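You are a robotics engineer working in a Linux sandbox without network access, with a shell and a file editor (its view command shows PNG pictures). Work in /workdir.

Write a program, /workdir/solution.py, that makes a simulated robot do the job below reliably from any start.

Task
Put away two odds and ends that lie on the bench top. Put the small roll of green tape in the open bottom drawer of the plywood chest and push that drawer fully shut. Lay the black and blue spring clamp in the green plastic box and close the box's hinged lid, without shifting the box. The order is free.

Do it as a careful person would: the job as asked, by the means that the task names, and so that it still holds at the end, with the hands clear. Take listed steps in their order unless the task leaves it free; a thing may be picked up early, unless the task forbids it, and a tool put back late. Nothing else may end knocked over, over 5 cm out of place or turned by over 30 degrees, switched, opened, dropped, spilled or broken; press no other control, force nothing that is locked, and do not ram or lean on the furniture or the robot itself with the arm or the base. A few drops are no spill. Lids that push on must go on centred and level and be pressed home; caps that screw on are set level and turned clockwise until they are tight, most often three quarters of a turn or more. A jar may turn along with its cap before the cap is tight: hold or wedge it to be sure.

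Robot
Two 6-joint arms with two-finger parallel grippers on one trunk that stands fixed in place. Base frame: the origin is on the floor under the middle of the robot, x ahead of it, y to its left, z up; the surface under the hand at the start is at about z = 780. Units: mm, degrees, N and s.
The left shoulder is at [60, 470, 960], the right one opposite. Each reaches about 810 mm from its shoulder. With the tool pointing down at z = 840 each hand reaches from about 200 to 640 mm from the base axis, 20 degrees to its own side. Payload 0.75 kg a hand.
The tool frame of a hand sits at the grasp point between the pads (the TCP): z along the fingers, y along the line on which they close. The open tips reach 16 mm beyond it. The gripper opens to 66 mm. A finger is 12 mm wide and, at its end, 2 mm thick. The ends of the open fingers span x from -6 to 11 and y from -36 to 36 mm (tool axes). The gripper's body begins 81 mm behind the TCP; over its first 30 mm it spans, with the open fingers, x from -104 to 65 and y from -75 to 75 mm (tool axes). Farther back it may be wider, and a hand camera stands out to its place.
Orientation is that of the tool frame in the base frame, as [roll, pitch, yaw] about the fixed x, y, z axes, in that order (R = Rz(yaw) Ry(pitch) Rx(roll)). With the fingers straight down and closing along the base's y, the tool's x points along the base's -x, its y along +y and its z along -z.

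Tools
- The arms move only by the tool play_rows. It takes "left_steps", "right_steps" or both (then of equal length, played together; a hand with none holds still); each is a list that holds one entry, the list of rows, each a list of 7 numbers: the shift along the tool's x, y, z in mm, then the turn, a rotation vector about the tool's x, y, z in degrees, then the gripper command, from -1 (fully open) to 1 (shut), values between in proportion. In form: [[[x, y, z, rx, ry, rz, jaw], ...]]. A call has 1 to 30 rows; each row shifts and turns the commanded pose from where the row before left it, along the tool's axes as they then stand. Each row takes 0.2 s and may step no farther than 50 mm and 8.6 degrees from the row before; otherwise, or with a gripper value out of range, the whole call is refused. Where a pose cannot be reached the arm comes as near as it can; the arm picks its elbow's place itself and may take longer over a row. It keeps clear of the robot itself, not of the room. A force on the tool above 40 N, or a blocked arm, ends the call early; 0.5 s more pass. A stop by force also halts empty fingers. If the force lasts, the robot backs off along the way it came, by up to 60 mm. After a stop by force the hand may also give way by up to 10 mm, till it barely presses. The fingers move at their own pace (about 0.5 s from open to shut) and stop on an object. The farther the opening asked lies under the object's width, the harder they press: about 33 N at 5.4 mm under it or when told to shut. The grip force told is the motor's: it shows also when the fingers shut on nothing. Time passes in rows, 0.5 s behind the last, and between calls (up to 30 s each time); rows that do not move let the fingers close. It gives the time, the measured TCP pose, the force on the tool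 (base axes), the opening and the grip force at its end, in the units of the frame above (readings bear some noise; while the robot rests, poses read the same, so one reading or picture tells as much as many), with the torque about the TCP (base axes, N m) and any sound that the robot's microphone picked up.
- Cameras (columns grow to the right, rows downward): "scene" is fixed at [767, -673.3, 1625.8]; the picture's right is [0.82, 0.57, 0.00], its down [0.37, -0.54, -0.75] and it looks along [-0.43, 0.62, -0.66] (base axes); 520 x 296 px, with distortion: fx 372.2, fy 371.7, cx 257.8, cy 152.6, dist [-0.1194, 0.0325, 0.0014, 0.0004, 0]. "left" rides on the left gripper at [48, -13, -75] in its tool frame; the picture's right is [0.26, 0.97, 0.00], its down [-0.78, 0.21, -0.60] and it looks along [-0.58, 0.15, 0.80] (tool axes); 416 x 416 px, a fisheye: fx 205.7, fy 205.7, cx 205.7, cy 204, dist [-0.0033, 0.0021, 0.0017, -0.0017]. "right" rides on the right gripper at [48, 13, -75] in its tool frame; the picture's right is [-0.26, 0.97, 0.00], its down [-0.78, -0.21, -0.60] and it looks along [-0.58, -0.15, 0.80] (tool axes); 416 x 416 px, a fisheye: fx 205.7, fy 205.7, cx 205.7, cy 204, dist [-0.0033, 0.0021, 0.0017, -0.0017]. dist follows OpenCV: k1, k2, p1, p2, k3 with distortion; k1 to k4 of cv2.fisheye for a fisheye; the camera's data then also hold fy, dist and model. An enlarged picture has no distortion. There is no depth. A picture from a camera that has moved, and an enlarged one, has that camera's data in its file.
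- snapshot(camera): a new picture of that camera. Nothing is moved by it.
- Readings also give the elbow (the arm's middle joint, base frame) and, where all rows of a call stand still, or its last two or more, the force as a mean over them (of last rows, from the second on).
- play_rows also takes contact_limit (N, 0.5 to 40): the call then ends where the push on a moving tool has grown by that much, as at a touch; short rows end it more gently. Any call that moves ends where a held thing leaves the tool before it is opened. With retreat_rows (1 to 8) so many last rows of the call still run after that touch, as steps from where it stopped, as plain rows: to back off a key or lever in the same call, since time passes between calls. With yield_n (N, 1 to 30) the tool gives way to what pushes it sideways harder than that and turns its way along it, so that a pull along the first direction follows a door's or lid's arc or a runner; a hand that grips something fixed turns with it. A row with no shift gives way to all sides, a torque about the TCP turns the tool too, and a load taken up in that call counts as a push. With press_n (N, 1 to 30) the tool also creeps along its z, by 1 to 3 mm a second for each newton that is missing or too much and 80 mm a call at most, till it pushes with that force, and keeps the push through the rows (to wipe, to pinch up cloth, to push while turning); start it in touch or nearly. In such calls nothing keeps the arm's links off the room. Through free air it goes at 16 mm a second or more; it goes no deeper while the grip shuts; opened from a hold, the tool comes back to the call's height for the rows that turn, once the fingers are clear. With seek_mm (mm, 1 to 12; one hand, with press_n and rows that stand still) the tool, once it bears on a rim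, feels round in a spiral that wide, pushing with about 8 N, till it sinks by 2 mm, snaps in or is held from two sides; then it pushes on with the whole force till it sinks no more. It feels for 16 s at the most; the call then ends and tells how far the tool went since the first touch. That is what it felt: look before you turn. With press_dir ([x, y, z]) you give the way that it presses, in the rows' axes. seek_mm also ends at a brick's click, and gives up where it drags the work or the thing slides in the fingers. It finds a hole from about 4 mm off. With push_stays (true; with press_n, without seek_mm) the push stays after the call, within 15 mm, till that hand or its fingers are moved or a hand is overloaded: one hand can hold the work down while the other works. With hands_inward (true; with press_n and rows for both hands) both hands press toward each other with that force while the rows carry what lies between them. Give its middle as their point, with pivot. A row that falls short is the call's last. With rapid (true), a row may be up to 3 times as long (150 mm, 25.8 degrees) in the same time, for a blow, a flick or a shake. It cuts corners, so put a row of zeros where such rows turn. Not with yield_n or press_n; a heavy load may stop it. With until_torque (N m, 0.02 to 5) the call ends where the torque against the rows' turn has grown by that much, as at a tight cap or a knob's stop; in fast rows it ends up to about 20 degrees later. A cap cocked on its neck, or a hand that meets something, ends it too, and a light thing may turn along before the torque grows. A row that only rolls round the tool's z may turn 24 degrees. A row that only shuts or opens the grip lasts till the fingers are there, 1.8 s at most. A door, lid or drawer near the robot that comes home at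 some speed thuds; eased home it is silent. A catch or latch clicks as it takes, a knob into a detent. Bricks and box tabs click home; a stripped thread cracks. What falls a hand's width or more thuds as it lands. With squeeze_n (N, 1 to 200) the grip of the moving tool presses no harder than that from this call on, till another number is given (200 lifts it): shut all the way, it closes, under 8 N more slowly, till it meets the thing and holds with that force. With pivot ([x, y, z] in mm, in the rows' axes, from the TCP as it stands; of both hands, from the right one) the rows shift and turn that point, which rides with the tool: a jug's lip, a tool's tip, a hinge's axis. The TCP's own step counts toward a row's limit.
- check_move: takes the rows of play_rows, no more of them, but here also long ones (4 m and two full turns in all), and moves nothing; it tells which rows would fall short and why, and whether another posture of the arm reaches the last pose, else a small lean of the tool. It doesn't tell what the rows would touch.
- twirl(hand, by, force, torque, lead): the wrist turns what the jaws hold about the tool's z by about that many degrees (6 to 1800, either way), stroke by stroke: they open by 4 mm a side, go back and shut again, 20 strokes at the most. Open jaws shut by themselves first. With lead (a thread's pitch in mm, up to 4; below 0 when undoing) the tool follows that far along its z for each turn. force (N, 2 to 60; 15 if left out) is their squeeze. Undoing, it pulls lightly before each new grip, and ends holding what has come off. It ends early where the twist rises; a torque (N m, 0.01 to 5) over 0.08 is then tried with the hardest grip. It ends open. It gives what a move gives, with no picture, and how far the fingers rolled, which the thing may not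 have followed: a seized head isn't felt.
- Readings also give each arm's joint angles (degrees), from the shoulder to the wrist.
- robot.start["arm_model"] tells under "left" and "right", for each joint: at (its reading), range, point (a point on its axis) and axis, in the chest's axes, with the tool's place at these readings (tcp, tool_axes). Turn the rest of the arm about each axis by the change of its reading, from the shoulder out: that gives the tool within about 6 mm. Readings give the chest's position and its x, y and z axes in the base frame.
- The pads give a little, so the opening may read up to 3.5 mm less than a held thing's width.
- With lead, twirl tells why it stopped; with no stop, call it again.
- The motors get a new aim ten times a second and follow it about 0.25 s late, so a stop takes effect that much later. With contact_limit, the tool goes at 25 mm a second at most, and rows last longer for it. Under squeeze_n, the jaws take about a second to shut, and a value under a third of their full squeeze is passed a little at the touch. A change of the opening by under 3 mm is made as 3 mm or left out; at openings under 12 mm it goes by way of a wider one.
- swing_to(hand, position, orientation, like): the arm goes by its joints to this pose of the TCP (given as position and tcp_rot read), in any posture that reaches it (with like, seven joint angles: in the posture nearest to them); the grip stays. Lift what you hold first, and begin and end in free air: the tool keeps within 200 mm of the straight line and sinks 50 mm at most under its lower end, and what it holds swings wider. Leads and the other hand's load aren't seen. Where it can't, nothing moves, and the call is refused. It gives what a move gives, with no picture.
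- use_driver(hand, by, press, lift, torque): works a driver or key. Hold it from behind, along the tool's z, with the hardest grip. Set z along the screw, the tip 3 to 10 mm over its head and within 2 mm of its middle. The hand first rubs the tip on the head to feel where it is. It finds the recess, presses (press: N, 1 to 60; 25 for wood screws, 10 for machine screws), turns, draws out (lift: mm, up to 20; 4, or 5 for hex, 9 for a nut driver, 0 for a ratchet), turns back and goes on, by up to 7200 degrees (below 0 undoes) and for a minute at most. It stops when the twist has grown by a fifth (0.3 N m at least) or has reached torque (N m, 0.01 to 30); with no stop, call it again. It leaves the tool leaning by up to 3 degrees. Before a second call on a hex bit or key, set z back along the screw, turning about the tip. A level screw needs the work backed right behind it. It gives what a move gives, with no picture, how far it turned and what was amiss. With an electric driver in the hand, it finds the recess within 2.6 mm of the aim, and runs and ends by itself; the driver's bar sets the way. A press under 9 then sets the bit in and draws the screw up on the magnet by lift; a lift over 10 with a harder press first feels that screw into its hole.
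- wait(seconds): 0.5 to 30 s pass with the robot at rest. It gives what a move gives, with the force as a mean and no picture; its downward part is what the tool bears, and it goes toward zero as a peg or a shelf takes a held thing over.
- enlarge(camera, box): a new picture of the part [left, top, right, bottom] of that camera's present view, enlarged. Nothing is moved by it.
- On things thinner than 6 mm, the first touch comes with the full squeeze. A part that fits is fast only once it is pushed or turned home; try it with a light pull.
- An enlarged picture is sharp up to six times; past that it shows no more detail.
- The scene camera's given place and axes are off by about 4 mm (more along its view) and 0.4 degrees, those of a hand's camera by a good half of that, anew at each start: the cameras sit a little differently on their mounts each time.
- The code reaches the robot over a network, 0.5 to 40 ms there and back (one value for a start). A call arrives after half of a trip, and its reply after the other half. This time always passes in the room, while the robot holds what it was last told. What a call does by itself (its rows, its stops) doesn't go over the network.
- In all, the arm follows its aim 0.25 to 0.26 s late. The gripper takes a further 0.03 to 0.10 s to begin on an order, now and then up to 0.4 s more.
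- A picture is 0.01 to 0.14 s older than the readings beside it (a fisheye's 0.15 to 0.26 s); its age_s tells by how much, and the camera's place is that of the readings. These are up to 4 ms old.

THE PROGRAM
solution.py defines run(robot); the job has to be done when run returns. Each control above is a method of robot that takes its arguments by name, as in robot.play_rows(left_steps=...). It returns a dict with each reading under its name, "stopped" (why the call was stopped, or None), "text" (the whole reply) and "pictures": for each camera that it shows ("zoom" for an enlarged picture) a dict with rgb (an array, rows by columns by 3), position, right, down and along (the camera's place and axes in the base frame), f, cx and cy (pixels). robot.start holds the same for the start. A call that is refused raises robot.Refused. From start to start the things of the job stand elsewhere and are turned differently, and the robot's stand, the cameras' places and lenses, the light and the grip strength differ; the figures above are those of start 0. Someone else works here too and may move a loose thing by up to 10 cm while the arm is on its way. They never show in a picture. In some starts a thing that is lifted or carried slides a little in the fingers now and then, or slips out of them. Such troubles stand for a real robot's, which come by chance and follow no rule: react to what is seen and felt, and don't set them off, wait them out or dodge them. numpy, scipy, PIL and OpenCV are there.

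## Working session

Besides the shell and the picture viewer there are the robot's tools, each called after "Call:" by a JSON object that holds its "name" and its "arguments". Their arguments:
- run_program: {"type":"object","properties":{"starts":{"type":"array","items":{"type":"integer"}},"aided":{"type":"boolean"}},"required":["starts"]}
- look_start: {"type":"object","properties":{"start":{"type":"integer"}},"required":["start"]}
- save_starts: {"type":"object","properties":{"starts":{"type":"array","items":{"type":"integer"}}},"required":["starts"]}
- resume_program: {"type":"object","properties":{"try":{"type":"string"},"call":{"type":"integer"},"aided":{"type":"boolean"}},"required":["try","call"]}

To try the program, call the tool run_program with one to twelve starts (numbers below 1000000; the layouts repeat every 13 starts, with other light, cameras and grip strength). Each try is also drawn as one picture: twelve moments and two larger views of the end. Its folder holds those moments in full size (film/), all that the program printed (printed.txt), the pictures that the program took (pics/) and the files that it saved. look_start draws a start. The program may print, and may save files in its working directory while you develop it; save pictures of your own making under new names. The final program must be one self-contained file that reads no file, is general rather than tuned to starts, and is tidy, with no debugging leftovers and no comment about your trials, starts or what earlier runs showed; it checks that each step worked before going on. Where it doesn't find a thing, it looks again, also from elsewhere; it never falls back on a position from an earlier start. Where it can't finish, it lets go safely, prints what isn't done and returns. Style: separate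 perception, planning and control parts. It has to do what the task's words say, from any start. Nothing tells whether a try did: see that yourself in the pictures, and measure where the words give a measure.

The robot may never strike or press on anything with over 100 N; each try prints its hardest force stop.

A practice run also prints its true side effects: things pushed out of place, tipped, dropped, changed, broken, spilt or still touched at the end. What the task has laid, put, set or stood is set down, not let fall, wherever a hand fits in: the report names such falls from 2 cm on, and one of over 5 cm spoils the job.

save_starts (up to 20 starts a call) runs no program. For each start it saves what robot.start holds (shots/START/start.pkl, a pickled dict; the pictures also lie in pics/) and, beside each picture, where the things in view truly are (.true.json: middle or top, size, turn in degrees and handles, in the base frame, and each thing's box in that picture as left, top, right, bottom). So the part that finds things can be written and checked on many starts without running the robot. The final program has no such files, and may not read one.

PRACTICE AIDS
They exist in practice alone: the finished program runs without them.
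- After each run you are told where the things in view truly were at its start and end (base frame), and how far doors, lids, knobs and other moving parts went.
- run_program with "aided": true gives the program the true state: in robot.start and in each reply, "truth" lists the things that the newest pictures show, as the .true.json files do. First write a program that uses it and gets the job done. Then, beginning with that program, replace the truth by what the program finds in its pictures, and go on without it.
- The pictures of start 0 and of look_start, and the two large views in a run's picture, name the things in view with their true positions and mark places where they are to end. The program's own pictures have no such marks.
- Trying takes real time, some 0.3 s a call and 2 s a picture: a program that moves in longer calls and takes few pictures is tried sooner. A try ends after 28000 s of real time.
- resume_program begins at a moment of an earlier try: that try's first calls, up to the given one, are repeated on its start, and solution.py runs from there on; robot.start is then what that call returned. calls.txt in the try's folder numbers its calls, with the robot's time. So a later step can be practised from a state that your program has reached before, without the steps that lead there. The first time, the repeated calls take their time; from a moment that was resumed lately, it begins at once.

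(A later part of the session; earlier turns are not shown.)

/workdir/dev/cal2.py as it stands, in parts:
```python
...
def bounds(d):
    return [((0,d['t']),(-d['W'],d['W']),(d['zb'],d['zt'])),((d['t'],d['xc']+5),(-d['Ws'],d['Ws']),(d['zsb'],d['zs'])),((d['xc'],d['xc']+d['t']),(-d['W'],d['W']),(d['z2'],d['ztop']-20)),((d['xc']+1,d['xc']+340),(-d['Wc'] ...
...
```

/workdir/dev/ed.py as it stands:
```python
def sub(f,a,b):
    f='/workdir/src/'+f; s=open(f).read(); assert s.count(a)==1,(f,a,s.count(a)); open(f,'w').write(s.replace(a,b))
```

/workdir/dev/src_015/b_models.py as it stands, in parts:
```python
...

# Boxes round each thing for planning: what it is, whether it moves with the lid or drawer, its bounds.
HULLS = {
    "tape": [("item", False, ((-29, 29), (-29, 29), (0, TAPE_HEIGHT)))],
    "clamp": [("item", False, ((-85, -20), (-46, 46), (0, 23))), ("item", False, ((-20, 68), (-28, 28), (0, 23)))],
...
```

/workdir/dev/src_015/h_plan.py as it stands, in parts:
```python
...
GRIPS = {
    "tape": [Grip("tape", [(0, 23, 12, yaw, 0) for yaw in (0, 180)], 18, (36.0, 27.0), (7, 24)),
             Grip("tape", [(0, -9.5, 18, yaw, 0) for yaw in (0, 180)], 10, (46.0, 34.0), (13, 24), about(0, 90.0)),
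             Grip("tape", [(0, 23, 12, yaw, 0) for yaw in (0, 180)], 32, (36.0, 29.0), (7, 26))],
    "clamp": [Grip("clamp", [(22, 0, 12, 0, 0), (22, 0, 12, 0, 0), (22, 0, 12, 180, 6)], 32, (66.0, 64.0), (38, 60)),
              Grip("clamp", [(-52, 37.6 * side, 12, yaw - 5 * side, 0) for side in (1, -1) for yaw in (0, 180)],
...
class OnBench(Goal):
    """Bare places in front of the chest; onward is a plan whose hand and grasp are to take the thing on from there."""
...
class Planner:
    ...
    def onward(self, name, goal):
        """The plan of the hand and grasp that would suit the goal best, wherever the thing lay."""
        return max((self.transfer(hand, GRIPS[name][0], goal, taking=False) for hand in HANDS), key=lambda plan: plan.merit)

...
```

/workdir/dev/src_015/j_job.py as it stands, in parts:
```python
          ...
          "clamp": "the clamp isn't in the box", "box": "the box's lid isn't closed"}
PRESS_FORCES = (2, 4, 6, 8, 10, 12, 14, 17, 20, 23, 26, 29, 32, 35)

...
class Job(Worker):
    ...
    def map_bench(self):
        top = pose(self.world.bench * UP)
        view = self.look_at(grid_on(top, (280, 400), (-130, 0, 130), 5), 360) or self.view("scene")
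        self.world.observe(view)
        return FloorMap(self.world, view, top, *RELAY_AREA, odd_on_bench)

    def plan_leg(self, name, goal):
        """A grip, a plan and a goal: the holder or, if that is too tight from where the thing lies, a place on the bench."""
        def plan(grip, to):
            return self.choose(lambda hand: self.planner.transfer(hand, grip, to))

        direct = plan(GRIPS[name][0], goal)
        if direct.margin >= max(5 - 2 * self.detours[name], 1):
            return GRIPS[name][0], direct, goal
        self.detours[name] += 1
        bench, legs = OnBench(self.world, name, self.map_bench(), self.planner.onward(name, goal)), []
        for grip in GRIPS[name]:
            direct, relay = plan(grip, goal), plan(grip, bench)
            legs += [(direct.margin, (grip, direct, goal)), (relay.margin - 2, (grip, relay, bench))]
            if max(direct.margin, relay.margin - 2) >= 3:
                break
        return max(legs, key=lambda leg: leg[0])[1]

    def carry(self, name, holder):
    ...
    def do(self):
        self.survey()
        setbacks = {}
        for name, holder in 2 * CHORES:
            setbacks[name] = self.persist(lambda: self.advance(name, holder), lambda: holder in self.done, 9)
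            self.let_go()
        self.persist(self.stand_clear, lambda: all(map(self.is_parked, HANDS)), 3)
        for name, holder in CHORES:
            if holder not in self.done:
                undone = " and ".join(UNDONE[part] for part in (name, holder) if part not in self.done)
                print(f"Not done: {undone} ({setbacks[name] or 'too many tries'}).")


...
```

```bash
cd /workdir/dev && cat ed.py && python - <<'E'
from ed import sub
sub('j_job.py','lambda: holder in self.done, 9)','lambda: holder in self.done, TRIES)')
sub('j_job.py','PRESS_FORCES = (2, 4,','TRIES = 12\nPRESS_FORCES = (2, 4,')
sub('j_job.py','''        bench, legs = OnBench(self.world, name, self.map_bench(), self.planner.onward(name, goal)), []
        for grip in GRIPS[name]:
            direct, relay = plan(grip, goal), plan(grip, bench)
            legs += [(direct.margin, (grip, direct, goal)), (relay.margin - 2, (grip, relay, bench))]
            if max(direct.margin, relay.margin - 2) >= 3:
                break
        return max(legs, key=lambda leg: leg[0])[1]
''','''        onward = self.planner.onward(name, goal)
        bench, legs = OnBench(self.world, name, self.map_bench(), onward), []
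        for grip in GRIPS[name]:
            direct, relay = plan(grip, goal), plan(grip, bench)
            legs += [(direct.margin, (grip, direct, goal)), (min(relay.margin, onward.margin) - 2, (grip, relay, bench))]
            if max(margin for margin, _ in legs) >= 3:
                break
        return max(legs, key=lambda leg: leg[0])[1]
''')
sub('b_models.py','''# Boxes round each thing for planning: what it is, whether it moves with the lid or drawer, its bounds.
''','''# Boxes round each thing for planning: what it is, whether it moves with the lid or drawer, its bounds.
# The last two of the chest keep the arms over whatever low things lie beside it.
''')
E
cd .. && cat src/g_room.py src/i_control.py; awk 'length>130{print FILENAME": "FNR": "length}' src/*.py
```

```text
def sub(f,a,b):
    f='/workdir/src/'+f; s=open(f).read(); assert s.count(a)==1,(f,a,s.count(a)); open(f,'w').write(s.replace(a,b))
# --------------------------------------------------------------------------
# Planning: free space
# --------------------------------------------------------------------------

MOST_STRETCH = 591.0
AMPLE = 35.0
IDENTITY = np.eye(4)


def surface_points(bounds, spacing=20.0):
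    axes = [np.linspace(low, high, int(np.ceil((high - low) / spacing)) + 1) for low, high in bounds]
    grid = np.array(list(itertools.product(*axes)))
    return grid[np.any((grid == np.min(bounds, 1)) | (grid == np.max(bounds, 1)), axis=1)]


def finger_points(opening):
    sections = np.concatenate([finger_corners(opening, side) for side in (1, -1)], axis=1)
    return np.vstack([np.linspace(a, b, 3, endpoint=False).reshape(-1, 3) for a, b in zip(sections, sections[1:])])


def outer_points(solids, count):
    """A few well spread corners of the solids' common hull."""
    corners = np.vstack([solid.corners for solid in solids])
    corners = corners[ConvexHull(corners).vertices]
    chosen = [corners[:, 2].argmin()]
    while len(chosen) < count:
        chosen.append(np.linalg.norm((corners[:, None] - corners[chosen]) * [1, 1, 2], axis=2).min(1).argmax())
    return corners[chosen]


def box_distance(points, halves):
    """Signed distance from boxes about the origin; the coordinates run along the second last axis."""
    beyond = np.abs(points) - halves
    return np.sqrt(np.sum(np.maximum(beyond, 0) ** 2, -2)) + np.minimum(beyond.max(-2), 0)


def softest(margins):
    """A smooth minimum that stops caring about margins beyond an ample one."""
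    margins = np.stack(np.broadcast_arrays(*margins, AMPLE - 5))
    least = margins.min(0)
    return least - 4 * np.log(np.exp((least - margins) / 4).sum(0))


LINK_POINTS = [np.vstack([surface_points(bounds) for bounds in boxes]) for boxes in LINK_BOXES]
OUTLINES = {"tape": outer_points(TAPE, 32), "clamp": outer_points(CLAMP, 44)}


class Room:
    """The boxes that an arm has to keep clear of; joints may override a lid's angle or a drawer's opening."""

    def __init__(self, world, without=None, **joints):
        boxes = [("floor", IDENTITY, ((0, 1500), (-1500, 1500), (0, world.bench))),
                 ("robot", IDENTITY, ((-300, 180), (-620, 620), (0, 835)))]
        boxes += [("robot", IDENTITY, ((-30, 150), (y - 75, y + 75), (835, 1010))) for y in (470, -470)]
        for name in set(world.base) - {without}:
            frame = world.frame(name)
            joint = joints.get(name, world.joint(name))
            moving = {"box": lid_frame(frame, joint), "chest": drawer_frame(frame, joint)}.get(name)
            boxes += [(tag, moving if moves else frame, bounds) for tag, moves, bounds in HULLS[name]]
        boxes += self._unknown(world)
        self.tags = np.array([tag for tag, _, _ in boxes])
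        self.backs = np.array([inverse(frame @ pose(np.mean(bounds, 1))) for _, frame, bounds in boxes], np.float32)
        self.halves = np.array([np.diff(bounds) / 2 for _, _, bounds in boxes], np.float32)

    @staticmethod
    def _unknown(world):
        """Heights kept free over the parts of the bench where other things may stand."""
        tall = (0, world.bench + 230)
        if not (world.knows("chest") and world.knows("box")):
            back = 1400 if world.knows("chest") else 560
            return [("clutter", IDENTITY, ((230, 1500), (-1500, 1500), tall)),
                    ("clutter", IDENTITY, ((back, 1500), (-1500, 1500), (0, 1500)))]
        ys = [world.frame(name)[1, 3] for name in world.base]
        chest_y = world.frame("chest")[1, 3]
        sides = (-1500, min(*ys, chest_y - 250) - 165), (max(*ys, chest_y + 250) + 165, 1500)
        return [("clutter", IDENTITY, ((230, 1500), side, tall)) for side in sides]

    def distance(self, frames, points, touchable=()):
        """For each frame, the least distance of the points that it carries from the boxes."""
        kept = ~np.isin(self.tags, touchable)
        halves, points = self.halves[kept], points.astype(np.float32)
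        local = self.backs[kept, :3] @ frames.reshape(-1, 1, 4, 4).astype(np.float32)
        middle = (points.min(0) + points.max(0)) / 2
        gaps = box_distance(local[..., :3] @ middle[:, None] + local[..., 3:], halves)[..., 0]
        gaps -= np.linalg.norm(points - middle, axis=1).max()
        i, j = np.nonzero(gaps < AMPLE + 10)
        gaps[i, j] = box_distance(local[i, j, :, :3] @ points.T + local[i, j, :, 3:], halves[j]).min(-1)
        return gaps.min(1).reshape(frames.shape[:-2])

    def visible(self, eyes, targets):
        """For each eye and each target, whether the line between them is free."""
        solid = ~np.isin(self.tags, ("floor", "clutter", "item"))
        backs, halves = self.backs[solid, :3], self.halves[solid, :, 0]
        start = (np.einsum("bij,nj->nbi", backs[..., :3], eyes) + backs[..., 3])[:, None]
        span = np.einsum("bij,tj->tbi", backs[..., :3], targets) + backs[..., 3] - start + 1e-6
        a, b = (-halves - start) / span, (halves - start) / span
        enter, leave = np.minimum(a, b).max(-1), np.maximum(a, b).min(-1)
        return ~np.any((enter < leave) & (enter < 0.97) & (leave > 0), -1)


def best_of(merit, ranges, random, rough=None, tries=400, rounds=9):
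    """The values within their ranges that an evolution search finds best; rough is a cheap first sieve."""
    low, high = np.transpose(ranges).astype(float)
    draws = random.uniform(low, high, (15 * tries if rough else tries, len(low)))
    if rough:
        draws = draws[np.argsort(-np.minimum(rough(draws), 8.0), kind="stable")[:tries]]
    values = merit(draws)
    for spread in np.geomspace(0.25, 0.02, rounds):
        best = np.argsort(-values)[:10 + tries // 100]
        parents, a, b = draws[random.choice(best, (3, tries // 3))]
        changes = spread * (high - low) * random.standard_normal(parents.shape) * (random.random(parents.shape) < 0.4)
        children = parents + np.where(random.random((len(parents), 1)) < 0.7, changes, 0.7 * (a - b) + 0.2 * changes)
        children = np.clip(children, low, high)
        draws, values = np.vstack([draws[best], children]), np.concatenate([values[best], merit(children)])
    return draws[values.argmax()]


class Mover:
    """An arm in a room, with its fingers at some opening and perhaps a load (points in the tool's frame)."""

    def __init__(self, kinematics, room, opening, random, load=None):
        self.kinematics, self.room, self.random = kinematics, room, random
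        self.fingers = finger_points(opening) if load is None else np.vstack([finger_points(opening), load])

    def posture_margin(self, tools):
        """How far the poses stay from the arm's limits, its full stretch and its straight wrist."""
        _, shoulder, elbow, forearm, bend, roll = np.moveaxis(self.kinematics.joints(tools), -1, 0)
        stretch = self.kinematics.stretch(tools)
        return np.min([1.2 * (MOST_STRETCH - stretch), stretch - 190, 2 * (68 - shoulder), 2 * (shoulder + 80), 172 - elbow,
                       1.5 * (bend - 11), 1.5 * (124 - bend), 168 - np.abs(forearm), 168 - np.abs(roll)], axis=0)

    def clearance(self, q, touchable=()):
        """The arm's least distance from the room; the fingers and their load may meet what is touchable."""
        frames = self.kinematics.links(q)
        gaps = [self.room.distance(frame, points) for frame, points in zip(frames, LINK_POINTS)]
        return np.min([*gaps, self.room.distance(frames[3], self.fingers, touchable)], axis=0)

    def margin(self, tools, touchable=()):
        return np.minimum(self.posture_margin(tools), self.clearance(self.kinematics.joints(tools), touchable))

    def way_up(self, tool, height):
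        """Tool poses that climb from a tight place till the TCP is at that height."""
        way, step = [tool], np.array([0.0, 0.0, 14.0, 0.0, 0.0, 0.0])
        while way[-1][2, 3] < height and len(way) < 30:
            steps = step * [0.7, 0.7, 0, 0.7, 0.7, 0.7] + [0, 0, 13, 0, 0, 0]
            steps = steps + self.random.standard_normal((200, 6)) * [4, 4, 2, 1.8, 1.8, 1.8]
            tools = self._stepped(way[-1], steps)
            merit = softest([self.posture_margin(tools), self.clearance(self.kinematics.joints(tools), ("floor",))])
            merit += 0.1 * steps[:, 2] - np.square(steps) @ [0.004, 0.004, 0, 0.02, 0.02, 0.02]
            step = steps[np.argsort(-merit)[:8]].mean(0)
            way.append(self._stepped(way[-1], step))
        return np.array(way)

    @staticmethod
    def _stepped(tool, steps):
        return poses(tool[:3, 3] + steps[..., :3], Rotation.from_rotvec(steps[..., 3:], degrees=True).as_matrix() @ tool[:3, :3])

    def route(self, start, goal):
        """Joint waypoints from start to goal, and by how much they miss the clearance wanted on the way."""
        ends = self.clearance(np.array([start, goal])) - 2
        places = self.kinematics.tool([start, goal])[:, :3, 3]

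        def lack(paths):
            q = np.concatenate([np.linspace(paths[:, k], paths[:, k + 1], 36 // (paths.shape[1] + 1), axis=1)[:, 1:]
                                for k in range(paths.shape[1] - 1)], axis=1)
            gone = np.linalg.norm(self.kinematics.tool(q)[..., None, :3, 3] - places, axis=-1)
            wanted = np.minimum(AMPLE - 5, np.min(ends + 0.25 * gone, -1))
            return np.maximum(wanted - self.clearance(q), 0).max(1)

        def through(offsets):
            vias = np.linspace(start, goal, offsets.shape[1] // 6 + 2)[1:-1] + offsets.reshape(len(offsets), -1, 6)
            vias = np.clip(vias, (-170, -80, 42, -165, 20, -165), (170, 60, 160, 165, 120, 165))
            return np.concatenate([np.tile(start, (len(vias), 1, 1)), vias, np.tile(goal, (len(vias), 1, 1))], axis=1)

        def merit(offsets):
            paths = through(offsets)
            return -lack(paths) - 0.04 * np.linalg.norm(np.diff(paths, axis=1) * [2, 2, 1.5, 0.6, 1, 0.4], axis=2).sum(1)

        path = np.array([[start, goal]])
        for count in (1, 2):
            if lack(path)[0] > 4:
                ranges = [(-25, 25), (-50, 10), (-25, 40), (-30, 30), (-35, 35), (-50, 50)] * count
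                other = through(best_of(merit, ranges, self.random, tries=90, rounds=7)[None])
                path = min(path, other, key=lambda p: lack(p)[0])
        return path[0], lack(path)[0]


# --------------------------------------------------------------------------
# Control
# --------------------------------------------------------------------------

BRISK, CALM, GENTLE = 28.0, 12.0, 7.0  # mm a row
JOINT_STIFFNESS = np.array([43.0, 265.0, 227.0, 10.4, 37.0, 10.4])  # N m a radian
PRESS_SHARES = np.array([1.0, 1.0, 1.0, 0.6, 0.7, 0.6])  # friction keeps a part of a push from the wrist
PARKED = np.array([0.0, -20.0, 92.0, 0.0, 100.0, 0.0])


class Rig:
    """The robot with its newest readings and the sounds that it has heard."""

    def __init__(self, robot):
        self.robot, self.readings, self.sounds = robot, dict(robot.start), []

    def call(self, tool, **arguments):
        try:
            reply = getattr(self.robot, tool)(**arguments)
        except self.robot.Refused as refusal:
            raise Setback(f"the robot refused a call ({refusal})") from None
        self.readings.update(reply)
        self.sounds += re.findall(r"heard: (.*)", reply["text"])
        return reply

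    def heard(self, sound):
        return any(sound in text for text in self.sounds)


class Arm:
    """Moves one arm along true joint angles, making up for its joints' offsets, sag and friction.

    A joint rests anywhere within a band round its sagged aim; slack is where, from -1 to 1."""

    def __init__(self, rig, world, name):
        self.rig, self.world, self.name = rig, world, name
        self.kinematics = world.kinematics[name]
        self.opening = FULL_OPENING
        self._hold()

    def _hold(self):
        """At the start and after a stop, the motors just bear the arm where it is."""
        self.goal, self.slack = self.read, np.zeros(6)
        self.aim = self._aim_for(self.goal, self.slack)

    @property
    def read(self):
        readings = self.rig.readings
        rotation = Rotation.from_euler("xyz", readings[self.name + "_tcp_rot"], degrees=True).as_matrix()
        return self.kinematics.joints(pose(readings[self.name + "_position"], rotation))

    @property
    def joints(self):
        return self.read + self.world.offsets(self.name)

    @property
    def tool(self):
        return self.kinematics.tool(self.joints)

    @property
    def width(self):
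        return self.rig.readings[self.name + "_grip_width"]

    @property
    def force(self):
        return np.array(self.rig.readings[self.name + "_force"], float)

    def _sag_and_band(self, q):
        forearm = self.kinematics.links(q)[0]
        lever = np.linalg.norm((forearm[:3, 3] - self.kinematics.shoulder)[:2]) / 500
        sag = np.array([0, 1.9 * lever, 0.55 * np.linalg.norm(forearm[:2, 0]), 0, 0, 0])
        return sag, np.array([0.1, max(0.24 + 0.74 * lever, 0.4), 0.27, 0.12, 0.16, 0.15])

    def _aim_for(self, q, slack):
        sag, band = self._sag_and_band(q)
        return q - sag + band * slack

    def _anchor(self):
        """Bring the estimate of the aim in line with where the free arm has come to rest."""
        self.goal = self.read
        sag, band = self._sag_and_band(self.goal)
        self.slack = np.where(np.abs(self.slack) == 1, self.slack, np.clip((self.aim + sag - self.goal) / band, -1, 1))
        self.aim = self._aim_for(self.goal, self.slack)

    def _paced(self, waypoints, pace):
        """Joint angles row by row along the waypoints, easing in and out."""
        dense = np.vstack([waypoints[:1]] + [np.linspace(a, b, 13)[1:] for a, b in zip(waypoints, waypoints[1:])])
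        shifts = np.linalg.norm(np.diff(self.kinematics.tool(dense)[:, :3, 3], axis=0), axis=1)
        gone = np.append(0, np.cumsum(np.maximum(shifts, 4 * np.linalg.norm(np.diff(dense, axis=0), axis=1)) + 1e-6))
        share = np.linspace(0, 1, int(gone[-1] / pace) + 3)[1:]
        marks = gone[-1] * (share - 0.08 * np.sin(2 * np.pi * share))
        return np.stack([np.interp(marks, gone, column) for column in dense.T], 1)

    def _rows_to(self, aim):
        """Rows from the present aim to a new one, with the aim after each."""
        for count in itertools.count(1):
            aims = np.linspace(self.aim, aim, count + 1)
            tools = self.kinematics.tool(aims)
            steps = np.linalg.inv(tools[:-1]) @ tools[1:]
            shifts, turns = steps[:, :3, 3], turn_vector(steps[:, :3, :3])
            if np.linalg.norm(shifts, axis=1).max() < 48 and np.linalg.norm(turns, axis=1).max() < 8.3:
                self.aim = aim
                return np.hstack([shifts, turns]).tolist()

    def _play(self, rows, **options):
        """Play rows; gives the reason if the robot stopped early."""
        jaw = 1 - 2 * self.opening / FULL_OPENING
        for first in range(0, len(rows), 30):
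            steps = [[row + [jaw] for row in rows[first:first + 30]]]
            stopped = self.rig.call("play_rows", **{self.name + "_steps": steps}, **options)["stopped"]
            if stopped:
                self._hold()
                return stopped
        return None

    def follow(self, waypoints, pace, touching=False):
        """Go through joint waypoints; touching keeps the aim although the arm may be held back."""
        rows = []
        for q in self._paced(np.vstack([self.goal, np.asarray(waypoints) - self.world.offsets(self.name)]), pace):
            self.slack = np.clip(self.slack + (q - self.goal) / 0.06, -1, 1)
            self.goal = q
            rows += self._rows_to(self._aim_for(q, self.slack))
        stopped = self._play(rows + [[0.0] * 6])
        if stopped:
            raise Setback(f"the {self.name} arm was stopped ({stopped})")
        if not touching:
            self._anchor()

    def slide(self, tools, pace, touching=False):
        """Go through tool poses on straight lines."""
        way = [self.kinematics.tool(self.goal + self.world.offsets(self.name))]
        for tool in tools:
            start, swing = way[-1], turn_vector(way[-1][:3, :3].T @ tool[:3, :3])
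            for share in np.linspace(0, 1, int(np.linalg.norm((tool - start)[:3, 3]) / 15) + 2)[1:]:
                way.append(pose(start[:3, 3] + share * (tool - start)[:3, 3], start[:3, :3] @ turn(share * swing)))
        self.follow(self.kinematics.joints(np.array(way[1:])), pace, touching)

    def miss(self, tool):
        return tool[:3, 3] - self.tool[:3, 3]

    def settle(self, tool, within=2.0, most=12.0):
        """Correct what is left of a move; a large rest means that something is in the way."""
        for _ in range(2):
            miss = np.linalg.norm(self.miss(tool))
            if miss > most:
                raise Setback(f"something holds the {self.name} hand back")
            if miss > within:
                self.slide([tool], 2.0)

    def feel(self, direction, limit):
        """Creep 30 mm on in a direction; tells whether the push grew by the limit on the way."""
        start = self.kinematics.tool(self.aim)
        aims = self.kinematics.joints(np.array([shifted(start, k * direction) for k in range(1, 31)]))
        stopped = self._play([row for aim in aims for row in self._rows_to(aim)], contact_limit=float(limit))
        self.goal = self.read
        return stopped is not None

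    def press_down(self, forces, done):
        """Bear down with the forces in turn, steering the tips back onto their spot, till done() or they sink away."""
        anchor = self.kinematics.tool(self.read)
        spot = apply(anchor, TIP)
        for force in forces:
            tips = apply(self.kinematics.tool(self.read), TIP)
            if done() or tips[2] < spot[2] - 25:
                break
            anchor = shifted(anchor, np.append(0.8 * (spot - tips)[:2], tips[2] - apply(anchor, TIP)[2]))
            q = self.kinematics.joints(anchor)
            torques = -force * self.kinematics.slopes(q, TIP)[:, 2] / np.radians(1000)
            aim = self._aim_for(q, np.sign(torques) * [0, 1, 1, 0, 0, 0]) + np.degrees(torques / JOINT_STIFFNESS) * PRESS_SHARES
            if self._play([row for step in np.linspace(self.aim, aim, 3)[1:] for row in self._rows_to(step)]):
                break
        self.goal = self.read

    def set_opening(self, opening):
        self.opening = opening
        self._play([[0.0] * 6])


src/h_plan.py: 256: 132
src/j_job.py: 61: 133
```

```bash
cd /workdir && cat src/f_world.py src/f_x_floor.py
```

```text
# --------------------------------------------------------------------------
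# Perception: one estimate of the things' places and of the robot's own errors
# --------------------------------------------------------------------------

HANDS = ("left", "right")
THINGS = {"chest": ("wood", 10.0), "box": ("green", 7.0), "tape": ("green", 5.0), "clamp": ("blue", 3.0)}
# Spreads of a thing's values: shift along x, y, z, turn about x, y, z, and its joint.
SPREADS = {
    "chest": (15, 15, 0, 0, 0, 3, 10),
    "box": (15, 15, 0, 0, 0, 7, 7),
    "tape": (12, 12, 0, 0, 0, 0, 0),
    "clamp": (10, 10, 0, 0, 0, 6, 0),
}
TUMBLED_SPREADS = {"tape": (9, 9, 12, 12, 12, 0, 0), "clamp": (8, 8, 12, 12, 10, 6, 0)}
HELD_SPREADS = {"tape": (4, 2, 4, 7, 10, 0, 0), "clamp": (6, 2, 5, 5, 9, 3, 0)}
ERROR_SPREADS = {
    "bench": (2.5,),
    "scene": (4, 4, 5, 0.4, 0.4, 0.4),
    **dict.fromkeys(HANDS, (1.2, 1.2, 1.5, 2.4, 2.2, 2.8, 1.7, 1.7, 1.7, 0.2, 0.2, 0.2)),  # six joints, then the camera
}
# Together, the joints' offsets may turn a working hand by degrees, but they move its TCP by only some millimetres.
WORKING_POSTURE, TCP_SPREAD = np.array([0.0, 10.0, 80.0, 0.0, 90.0, 0.0]), 5.0
FLOORS = {"chest": DRAWER_FLOOR, "box": BOX_FLOOR}
JOINT_DRIFT = (0.08, 0.12, 0.15, 0.15, 0.15, 0.1)
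GOOD_SUPPORT = 0.5

Fit = collections.namedtuple("Fit", "mean cov supports evidence")


class World:
    """A Kalman filter over the things' poses, the cameras' errors and the joints' offsets."""

    def __init__(self, kinematics):
        self.kinematics = kinematics
        blocks = {**ERROR_SPREADS, **{name: np.zeros(7) for name in THINGS}}
        ends = np.cumsum([len(spread) for spread in blocks.values()])
        self.index = {name: np.arange(end - len(spread), end) for (name, spread), end in zip(blocks.items(), ends)}
        self.mean = np.zeros(ends[-1])
        self.cov = np.diag(np.concatenate(list(blocks.values())) ** 2)
        for hand in HANDS:
            joints, slopes = np.ix_(*2 * [self.index[hand][:6]]), kinematics[hand].slopes(WORKING_POSTURE) / TCP_SPREAD
            self.cov[joints] = np.linalg.inv(np.linalg.inv(self.cov[joints]) + slopes @ slopes.T)
        self.first_cov = self.cov.copy()
        self.base = {}
        self.held = {}  # hand: the thing's name and the tool's pose in its frame
        self.random = np.random.default_rng(0)

    def copy(self):
        twin = copy.copy(self)
        twin.mean, twin.cov, twin.base, twin.held = self.mean.copy(), self.cov.copy(), dict(self.base), dict(self.held)
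        return twin

    def adopt(self, other):
        self.mean, self.cov, self.base = other.mean, other.cov, other.base

    def knows(self, name):
        return name in self.base

    def forget(self, name):
        self.base.pop(name, None)

    def put(self, name, frame, joint=0.0, spread=None):
        """Start the estimate of a thing afresh."""
        index = self.index[name]
        self.base[name] = shifted(frame, (BENCH_Z - self.bench) * UP)
        self.mean[index] = [0, 0, 0, 0, 0, 0, joint]
        self.cov[index, :] = self.cov[:, index] = 0.0
        self.cov[index, index] = np.square(SPREADS[name] if spread is None else spread)

    def set_joint(self, name, value, spread):
        i = self.index[name][6]
        self.cov[i, :] = self.cov[:, i] = 0.0
        self.mean[i], self.cov[i, i] = value, spread ** 2

    @property
    def bench(self):
        return BENCH_Z + self.mean[self.index["bench"][0]]

    def offsets(self, hand):
        """What to add to an arm's joint readings to get its true joints."""
        return self.mean[self.index[hand][:6]]

    def frame(self, name, state=None):
        state = self.mean if state is None else state
        values = state[self.index[name]]
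        return shifted(self.base[name] @ pose(values[:3], turn(values[3:6])), state[self.index["bench"][0]] * UP)

    def joint(self, name, state=None):
        return (self.mean if state is None else state)[self.index[name][6]]

    def as_seen(self, view, state=None):
        """The motion that takes true places to where the view's given camera shows them."""
        values = (self.mean if state is None else state)[self.index[view.camera]]
        if view.camera == "scene":
            return pose(values[:3]) @ turn_about(view.eye, values[3:])
        joints = view.postures[view.camera][0]
        read, true = self.kinematics[view.camera].tool([joints, joints + values[:6]])
        return read @ inverse(true @ pose(values[6:9], turn(values[9:])))

    def on_level(self, view, pixels, z):
        """The true places at height z that the pixels show."""
        back = inverse(self.as_seen(view))
        eye, rays = apply(back, view.eye), view.rays(pixels) @ back[:3, :3].T
        return eye + rays * (z - eye[2]) / np.minimum(rays[..., 2:], -1e-3)

    def seen_parts(self, name, motion, state=None):
        return placed_parts(name, motion @ self.frame(name, state), self.joint(name, state))

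    def robot_parts(self, view, motion):
        """The parts of the arms that may hide things in this view."""
        parts = []
        for hand, (joints, opening) in view.postures.items():
            frames = [motion @ frame for frame in self.kinematics[hand].links(joints + self.offsets(hand))]
            fingers = [Solid(finger_corners(opening, side).reshape(-1, 3), "dark") for side in (1, -1)]
            parts += [(solid, frames[3]) for solid in fingers]
            if hand in self.held:
                name, grasp = self.held[hand]
                parts += placed_parts(name, frames[3] @ inverse(grasp), 0)
            if hand == view.camera:
                parts.append((LINK_SOLIDS[3][0], frames[3]))
            else:
                parts += [(solid, frame) for solids, frame in zip(LINK_SOLIDS, frames) for solid in solids]
        return parts

    def edges(self, view, names, state=None):
        """The borders that the named things should show, for those that are in view."""
        motion = self.as_seen(view, state)
        parts = {name: self.seen_parts(name, motion, state) for name in self.base}
        robot = self.robot_parts(view, motion)
        edges = {}
        for name in names:
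            hiding = [n for n in parts if n != name and not self.contains(n, name)]
            edges[name] = Edges(view, parts[name], robot + [p for n in hiding for p in parts[n]], *THINGS[name])
        return {name: e for name, e in edges.items() if len(e) >= 12}

    def within(self, holder, place):
        """Whether a place lies over the floor of the drawer or the box."""
        x, y, _ = apply(inverse(self.frame(holder)), place)
        if holder == "box":
            return abs(x) < 100 and abs(y) < 65
        return DRAWER_INNER_FRONT < x + self.joint(holder) < 380 and abs(y) < DRAWER_INNER_HALF

    def contains(self, holder, name):
        return holder in FLOORS and name not in FLOORS and self.within(holder, self.frame(name)[:3, 3])

    def lying(self, name, frame):
        """The frame of the tape or clamp once it lies flat on what is under that frame."""
        floors = [z for holder, z in FLOORS.items() if self.knows(holder) and self.within(holder, frame[:3, 3])]
        return level_pose(*frame[:2, 3], self.bench + max(floors, default=0), yaw_of(frame[:3, 0]))

    def lies_flat(self, name):
        return name in FLOORS or np.abs(self.frame(name) - self.lying(name, self.frame(name)))[2] @ [60, 60, 0, 1] < 8

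    def observe(self, view, names=None):
        """Take in a picture by the largest, best showing set of things that fit it together.

        Gives the support of each thing that should show: 0 for those outside that set, which stay as they were."""
        names = [name for name in names or THINGS if self.knows(name)]
        if view.camera != "scene":
            joints = self.index[view.camera][:6]
            self.cov[joints, joints] += np.square(JOINT_DRIFT)
        for name in names:
            if name != "chest":
                flat = self.index[name][:2]
                self.cov[flat, flat] += 0.7 ** 2
        supports = dict.fromkeys(self.edges(view, names), 0.0)
        for count in range(len(supports), 0, -1):
            fits = [self._fit(view, chosen) for chosen in itertools.combinations(supports, count)]
            fits = [fit for fit in fits if fit and min(fit.supports.values()) >= GOOD_SUPPORT]
            if fits:
                self.mean, self.cov, found, _ = max(fits, key=lambda fit: fit.evidence)
                return {**supports, **found}
        return supports

    def recalibrate(self, view, name):
        """Fit a holder with the camera's errors in doubt again; tells whether it shows clearly then."""
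        trial, errors = self.copy(), np.ix_(*2 * [self.index[view.camera]])
        trial.cov[errors] += self.first_cov[errors]
        if trial.observe(view, [name]).get(name, 0.0) < GOOD_SUPPORT + 0.1:
            return False
        self.adopt(trial)
        return True

    def observe_held(self, view):
        """Measure how the thing sits in the hand that took the picture; tells whether it shows."""
        trial = self.copy()
        name, grasp = trial.held.pop(view.camera)
        tool = self.kinematics[view.camera].tool(view.postures[view.camera][0] + self.offsets(view.camera))
        trial.cov[:], trial.base = 0.0, {}
        trial.put(name, tool @ inverse(grasp), spread=HELD_SPREADS[name])
        if trial.observe(view, [name]).get(name, 0.0) < GOOD_SUPPORT:
            return False
        self.held[view.camera] = name, inverse(trial.frame(name)) @ tool
        return True

    def _linearise(self, view, edges, state, active):
        """The border points' pixels and their slopes with respect to the active values."""
        def pixels(values):
            motion = self.as_seen(view, values)
            return np.vstack([e.shown_at([frame for _, frame in self.seen_parts(name, motion, values)])
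                              for name, e in edges.items()])
        now = pixels(state)
        steps = 0.01 * np.eye(len(state))[active]
        return now, np.stack([pixels(state + step) - now for step in steps], -1) / 0.01

    def _fit(self, view, names):
        active = np.concatenate([self.index[n] for n in ["bench", view.camera, *names]])
        active = active[np.diag(self.cov)[active] > 0]
        prior = self.cov[np.ix_(active, active)]
        stiffness = np.linalg.inv(prior)
        state, step, normal = self.mean.copy(), np.zeros(len(active)), stiffness
        for reach in (None, 8, 5, 3, 3):
            edges = self.edges(view, names, state)
            if not edges:
                return None
            pixels, slopes = self._linearise(view, edges, state, active)
            cuts = np.cumsum([len(e) for e in edges.values()])[:-1]
            if reach is None:
                step = self._rough_step(list(edges.values()), cuts, pixels, slopes, prior)
            else:
                for e in edges.values():
                    e.search(reach)
                misses = np.concatenate([e.misses(e.pixels) for e in edges.values()])
                rows = np.vstack([np.einsum("ni,nik->nk", e.normals, s) / e.noise[:, None]
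                                  for e, s in zip(edges.values(), np.split(slopes, cuts))])
                trust = np.concatenate([e.found * min(0.5, 25 / len(e)) for e in edges.values()])
                last = step
                for _ in range(6):
                    now = misses + rows @ (step - last)
                    weights = trust / (1 + (now / (0.7 * reach)) ** 2) ** 2
                    normal = rows.T @ (rows * weights[:, None]) + stiffness
                    step = step - np.linalg.solve(normal, rows.T @ (weights * now) + stiffness @ step)
            gain = self.cov[:, active] @ stiffness
            state = self.mean + gain @ step
        cov = self.cov - gain @ (prior - np.linalg.inv(normal)) @ gain.T
        supports = {name: e.support() for name, e in edges.items()}
        return Fit(state, (cov + cov.T) / 2, supports, sum(e.evidence() for e in edges.values()))

    def _rough_step(self, edges, cuts, pixels, slopes, prior):
        """The likely change of the values that best lays the borders on the picture, found by sampling."""
        root = np.linalg.cholesky(prior)
        across = np.einsum("ni,nik->nk", np.vstack([e.normals for e in edges]), slopes @ root)
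        _, sizes, ways = np.linalg.svd(across / np.sqrt(len(across)), full_matrices=False)
        basis, sizes = root @ ways[sizes > 0.7].T, sizes[sizes > 0.7]
        slopes = (slopes @ basis).astype(np.float32)
        middle, shape = np.zeros(len(sizes)), 1.2 * np.eye(len(sizes))
        for _ in range(10):
            doubt = np.linalg.norm(sizes[:, None] * shape)
            if doubt < 1.8:
                break
            draws = middle + self.random.standard_normal((500, len(sizes))) @ shape.T
            trials = np.split(pixels + np.moveaxis(slopes @ draws.T.astype(np.float32), -1, 0), cuts, axis=1)
            blur = float(np.clip(round(doubt / 4), 1, 5))
            merit = sum(e.contrast(t, blur) / np.sqrt(len(e)) for e, t in zip(edges, trials))
            best = draws[np.argsort(0.06 * np.sum(draws ** 2, 1) - merit)[:20]]
            shape = np.linalg.cholesky(0.8 * (best - best.mean(0)).T @ (best - best.mean(0)) / 20 + 0.15 * shape @ shape.T)
            middle = best.mean(0)
        return basis @ middle


# --------------------------------------------------------------------------
# Perception: finding things anew
# --------------------------------------------------------------------------

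def in_work_area(points):
    return (points[..., 0] > 150) & (points[..., 0] < 900) & (np.abs(points[..., 1]) < 750)


def colour_patches(world, view, colour, least, z, sizes):
    """Pixels and places of the colour's patches over the bench whose area (mm2, facing the camera) is within sizes."""
    middles, counts = view.blobs(colour, least)
    places = world.on_level(view, middles, world.bench + z)
    areas = counts * (np.linalg.norm(places - view.eye, axis=-1) / view.focal[0]) ** 2
    kept = np.flatnonzero(in_work_area(places) & (areas > sizes[0]) & (areas < sizes[1]))
    kept = kept[np.argsort(-counts[kept])]
    return middles[kept], places[kept]


def slide_search(world, view, name, frame, joint, half_span, step):
    """The evidence for, and the frame of, the best level shift of a model."""
    motion = world.as_seen(view)
    edges = Edges(view, placed_parts(name, motion @ frame, joint), [], THINGS[name][0], 1.5 * THINGS[name][1])
    if len(edges) < 12:
        return -np.inf, frame
    xs, ys = (np.arange(-half, half + 1, step) for half in half_span)
    shifts = np.array([(x, y, 0.0) for x in xs for y in ys])
    blur = float(np.clip(round(0.5 * step / np.median(edges.mm_per_pixel)), 1, 5))
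    merit = edges.contrast(view.project(edges.points + (shifts @ motion[:3, :3].T)[:, None]), blur)
    return merit.max() / np.sqrt(len(edges)), shifted(frame, shifts[merit.argmax()])


def guess_chest(world, view):
    for y, yaw in itertools.product(range(-400, 401, 200), (-16, -8, 0, 8, 16)):
        yield *slide_search(world, view, "chest", level_pose(780, y, world.bench, yaw), 260, (144, 108), 12), 260


def guess_box(world, view):
    _, places = colour_patches(world, view, "green", 0.1, 50, (5000, np.inf))
    facing = world.frame("box")[:3, 0] if world.knows("box") else None
    for place, yaw, lid in itertools.product(places, range(0, 360, 15), (100, 0)):
        if lid or (facing is not None and heading(yaw) @ facing > 0):
            frame = level_pose(*place[:2], world.bench, yaw) @ pose((0, -0.3 * lid, 0))
            yield *slide_search(world, view, "box", frame, lid, (90, 90), 10), lid


def tape_patches(world, view, z):
    _, places = colour_patches(world, view, "green", 0.08, z, (300, 6000))
    return [place for place in places if not (world.knows("chest") and world.within("chest", place))]


def guess_tape(world, view):
    for place in tape_patches(world, view, 12):
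        yield *slide_search(world, view, "tape", level_pose(*place[:2], world.bench, 0), 0, (28, 28), 4), 0


def guess_tumbled_tape(world, view):
    """Guesses for tape that leans on something, stands on its edge or lies on top of something."""
    for tilt, z in ((0, 33), (0, 53), (25, 22), (45, 29), (70, 33), (90, 31)):
        for place, yaw in itertools.product(tape_patches(world, view, z)[:3], range(0, 360, 24) if tilt else [0]):
            frame = pose(place, about(2, yaw) @ about(0, tilt)) @ pose(-TAPE_HEIGHT / 2 * UP)
            if frame[:3, 2] @ (view.eye - place) > 0:
                yield *slide_search(world, view, "tape", frame, 0, (16, 16), 4), 0


def guess_clamp(world, view):
    _, places = colour_patches(world, view, "blue", 0.14, CLAMP_PADS[0, 2], (60, 2000))
    for a, b in itertools.permutations(places[:14], 2):
        for c, d in itertools.combinations(CLAMP_PADS, 2):
            if abs(np.linalg.norm(a - b) / np.linalg.norm(c - d) - 1) < 0.22:
                frame = level_pose(*(a + b)[:2] / 2, 0, yaw_of(a - b) - yaw_of(c - d)) @ pose(-(c + d) / 2)
                yield *slide_search(world, view, "clamp", world.lying("clamp", frame), 0, (12, 12), 4), 0


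def guess_tumbled_clamp(world, view):
    """Guesses for a clamp at any slant: the heights at which three blue patches lie as far apart as its pads."""
    pixels, _ = colour_patches(world, view, "blue", 0.14, 30, (60, 2600))
    heights = world.bench + np.array(list(itertools.product(range(10, 110, 7), repeat=3)))

    def sides(points):
        return np.linalg.norm(points - np.roll(points, 1, -2), axis=-1)

    for trio in itertools.permutations(pixels[:6], 3):
        points = world.on_level(view, np.array(trio), heights[..., None])
        misfit = np.linalg.norm(sides(points) - sides(CLAMP_PADS), axis=1) + 0.03 * (heights.min(1) - world.bench)
        for found in points[np.argsort(misfit)[:min(12, np.sum(misfit < 16))]]:
            rotation = Rotation.align_vectors(found - found.mean(0), CLAMP_PADS - CLAMP_PADS.mean(0))[0].as_matrix()
            if rotation[2, 2] > 0:
                frame = pose(found.mean(0), rotation) @ pose(-CLAMP_PADS.mean(0))
                yield *slide_search(world, view, "clamp", frame, 0, (6, 6), 3), 0


GUESSERS = {"chest": guess_chest, "box": guess_box, "tape": guess_tape, "clamp": guess_clamp}
TUMBLED_GUESSERS = {"tape": guess_tumbled_tape, "clamp": guess_tumbled_clamp}


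def best_fit(world, views, name, guesses, spread):
    """The evidence for, the support of, and the world with, the guess that fits the views best."""
    distinct, best = [], (10.0, 0.0, None)
    for _, frame, joint in sorted(guesses, key=lambda guess: -guess[0]):
        if len(distinct) < 4 and all(np.abs(frame - f).max() > 15 or np.abs(frame - f)[:3, :3].max() > 0.12 or joint != j
                                     for f, j in distinct):
            distinct.append((frame, joint))
    for frame, joint in distinct:
        trial = world.copy()
        trial.put(name, frame, joint, spread)
        supports = [trial.observe(view, [name]).get(name) for view in views]
        edges = [trial.edges(view, [name]).get(name) for view in views]
        if edges[0] and edges[0].share_in_view > (0.2 if name == "chest" else 0.33) and (supports[0] or 0) > GOOD_SUPPORT + 0.05:
            for e in filter(None, edges):
                e.search(3)
            evidence = sum(e.evidence() for e in filter(None, edges))
            if evidence > 1.05 * best[0]:
                best = evidence, min(share for share in supports if share is not None), trial
    return best


def find(world, views, name, tumbled=False):
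    """Search the first of the views for a thing, weighing the others too, and enter it in the world if it is found."""
    evidence, support, best = best_fit(world, views, name, GUESSERS[name](world, views[0]), SPREADS[name])
    if tumbled and name in TUMBLED_GUESSERS and support < 0.75:
        rival = best_fit(world, views, name, TUMBLED_GUESSERS[name](world, views[0]), TUMBLED_SPREADS[name])
        if rival[0] > 1.25 * evidence:
            best = rival[2]
    if best:
        world.adopt(best)
    return best is not None


def tape_in_drawer(world, view):
    """Enter the tape in the world if a green patch of its size shows inside the drawer."""
    _, places = colour_patches(world, view, "green", 0.06, DRAWER_FLOOR + 12, (400, 6000))
    eye = apply(inverse(world.as_seen(view)), view.eye)
    for place in places:
        if world.within("chest", place) and Room(world).visible(eye[None], place[None]).all():
            world.put("tape", world.lying("tape", pose(place)))
            return True
    return False


# --------------------------------------------------------------------------
# Perception: bare places to set things down on
# --------------------------------------------------------------------------

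def blurred(image, sigma):
    return cv2.GaussianBlur(image, (0, 0), sigma)


def shade_and_tint(rgb):
    logs = np.log(blurred(rgb, 0.8) + 2)
    return logs.mean(2), blurred(logs - logs.mean(2, keepdims=True), 1.8)


def border_strengths(shade):
    """How much the shade changes round each cell, the way it changes least and the way it changes most."""
    brightness = np.log(np.exp(shade) + 25)
    gx, gy = np.gradient(brightness - 0.8 * blurred(brightness, 3.0))
    xx, xy, yy = (blurred(product, 2.0) for product in (gx * gx, gx * gy, gy * gy))
    return [np.sqrt(np.maximum((xx + yy) / 2 + sign * np.hypot((xx - yy) / 2, xy), 0)) for sign in (-1, 1)]


def odd_on_bench(rgb, seen):
    """Over 1 where the plain bench top shows another tint or shade, or a border."""
    shade, tint = shade_and_tint(rgb)
    _, borders = border_strengths(shade)
    oddness = np.linalg.norm(tint - np.median(tint[seen], axis=0), axis=2) / 0.15
    oddness += borders / (2.5 * np.median(borders[seen]) + 0.025)
    return np.maximum(oddness, np.abs(shade - np.median(shade[seen])) / 0.6)


def odd_on_wood(rgb, seen):
    """Over 1 where wood shows speckled, or paler than its shade explains; grain and shadows don't count."""
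    shade, tint = shade_and_tint(rgb)
    usual = np.median(tint[seen], axis=0)
    depth, wood = tint @ usual / (usual @ usual), seen
    terms = np.stack([shade, np.ones_like(shade)], -1)
    for tolerance in (0.4, 0.2, 0.12, 0.08, 0.08):
        paleness = terms @ np.linalg.lstsq(terms[wood], depth[wood], rcond=None)[0] - depth
        wood = seen & (paleness < tolerance)
    speckle = cv2.morphologyEx(border_strengths(shade)[0], cv2.MORPH_OPEN, np.ones((11, 11), np.uint8))
    patches = cv2.morphologyEx(blurred(np.maximum(paleness, 0), 1.5), cv2.MORPH_OPEN, np.ones((11, 11), np.uint8))
    return np.maximum(paleness / 0.4, blurred(speckle / np.median(speckle[seen]) - 1 + patches / 0.17, 2.0))


class FloorMap:
    """The bare part of a rectangle on a level surface; what isn't seen counts as taken."""

    CELL, LEAST_PATCH, JUNK_HEIGHT = 2.0, 96.0, 55.0

    def __init__(self, world, view, frame, xs, ys, oddness_of):
        self.back = inverse(frame @ pose((xs[0], ys[0], 0)))
        grid = np.meshgrid(np.arange(*xs, self.CELL), np.arange(*ys, self.CELL), [0.0], indexing="ij")
        places, motion = apply(frame, np.stack(grid, -1)[:, :, 0]), world.as_seen(view)
        pixels = view.project(apply(motion, places))
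        seen = Room(world).visible(apply(inverse(motion), [view.eye]), places.reshape(-1, 3) + 3 * UP)
        seen = seen.reshape(places.shape[:2]) & view.inside(pixels)
        if seen.mean() < 0.2:
            raise Setback("too little of the surface is in view")
        oddness = np.where(seen, oddness_of(sample(view.rgb, pixels), seen), 9.0)
        oddness = np.pad(oddness[1:-1, 1:-1], 1, constant_values=9.0).astype(np.float32)
        patch = cv2.getStructuringElement(cv2.MORPH_ELLIPSE, (int(self.LEAST_PATCH / self.CELL),) * 2)
        bare = (oddness <= np.clip(cv2.dilate(oddness, patch).min(), 1.0, 2.0)).astype(np.uint8)
        inside, outside = (cv2.distanceTransform(mask, cv2.DIST_L2, 5) for mask in (bare, 1 - bare))
        self.room = self.CELL * (inside - np.minimum(outside, 50))

    def margin(self, points):
        """How far points stay beside, or above, whatever lies on the surface."""
        local = apply(self.back, points)
        i, j = (np.clip(np.round(local[..., k] / self.CELL).astype(int), 0, self.room.shape[k] - 1) for k in (0, 1))
        return np.maximum(self.room[i, j], local[..., 2] - self.JUNK_HEIGHT)
```

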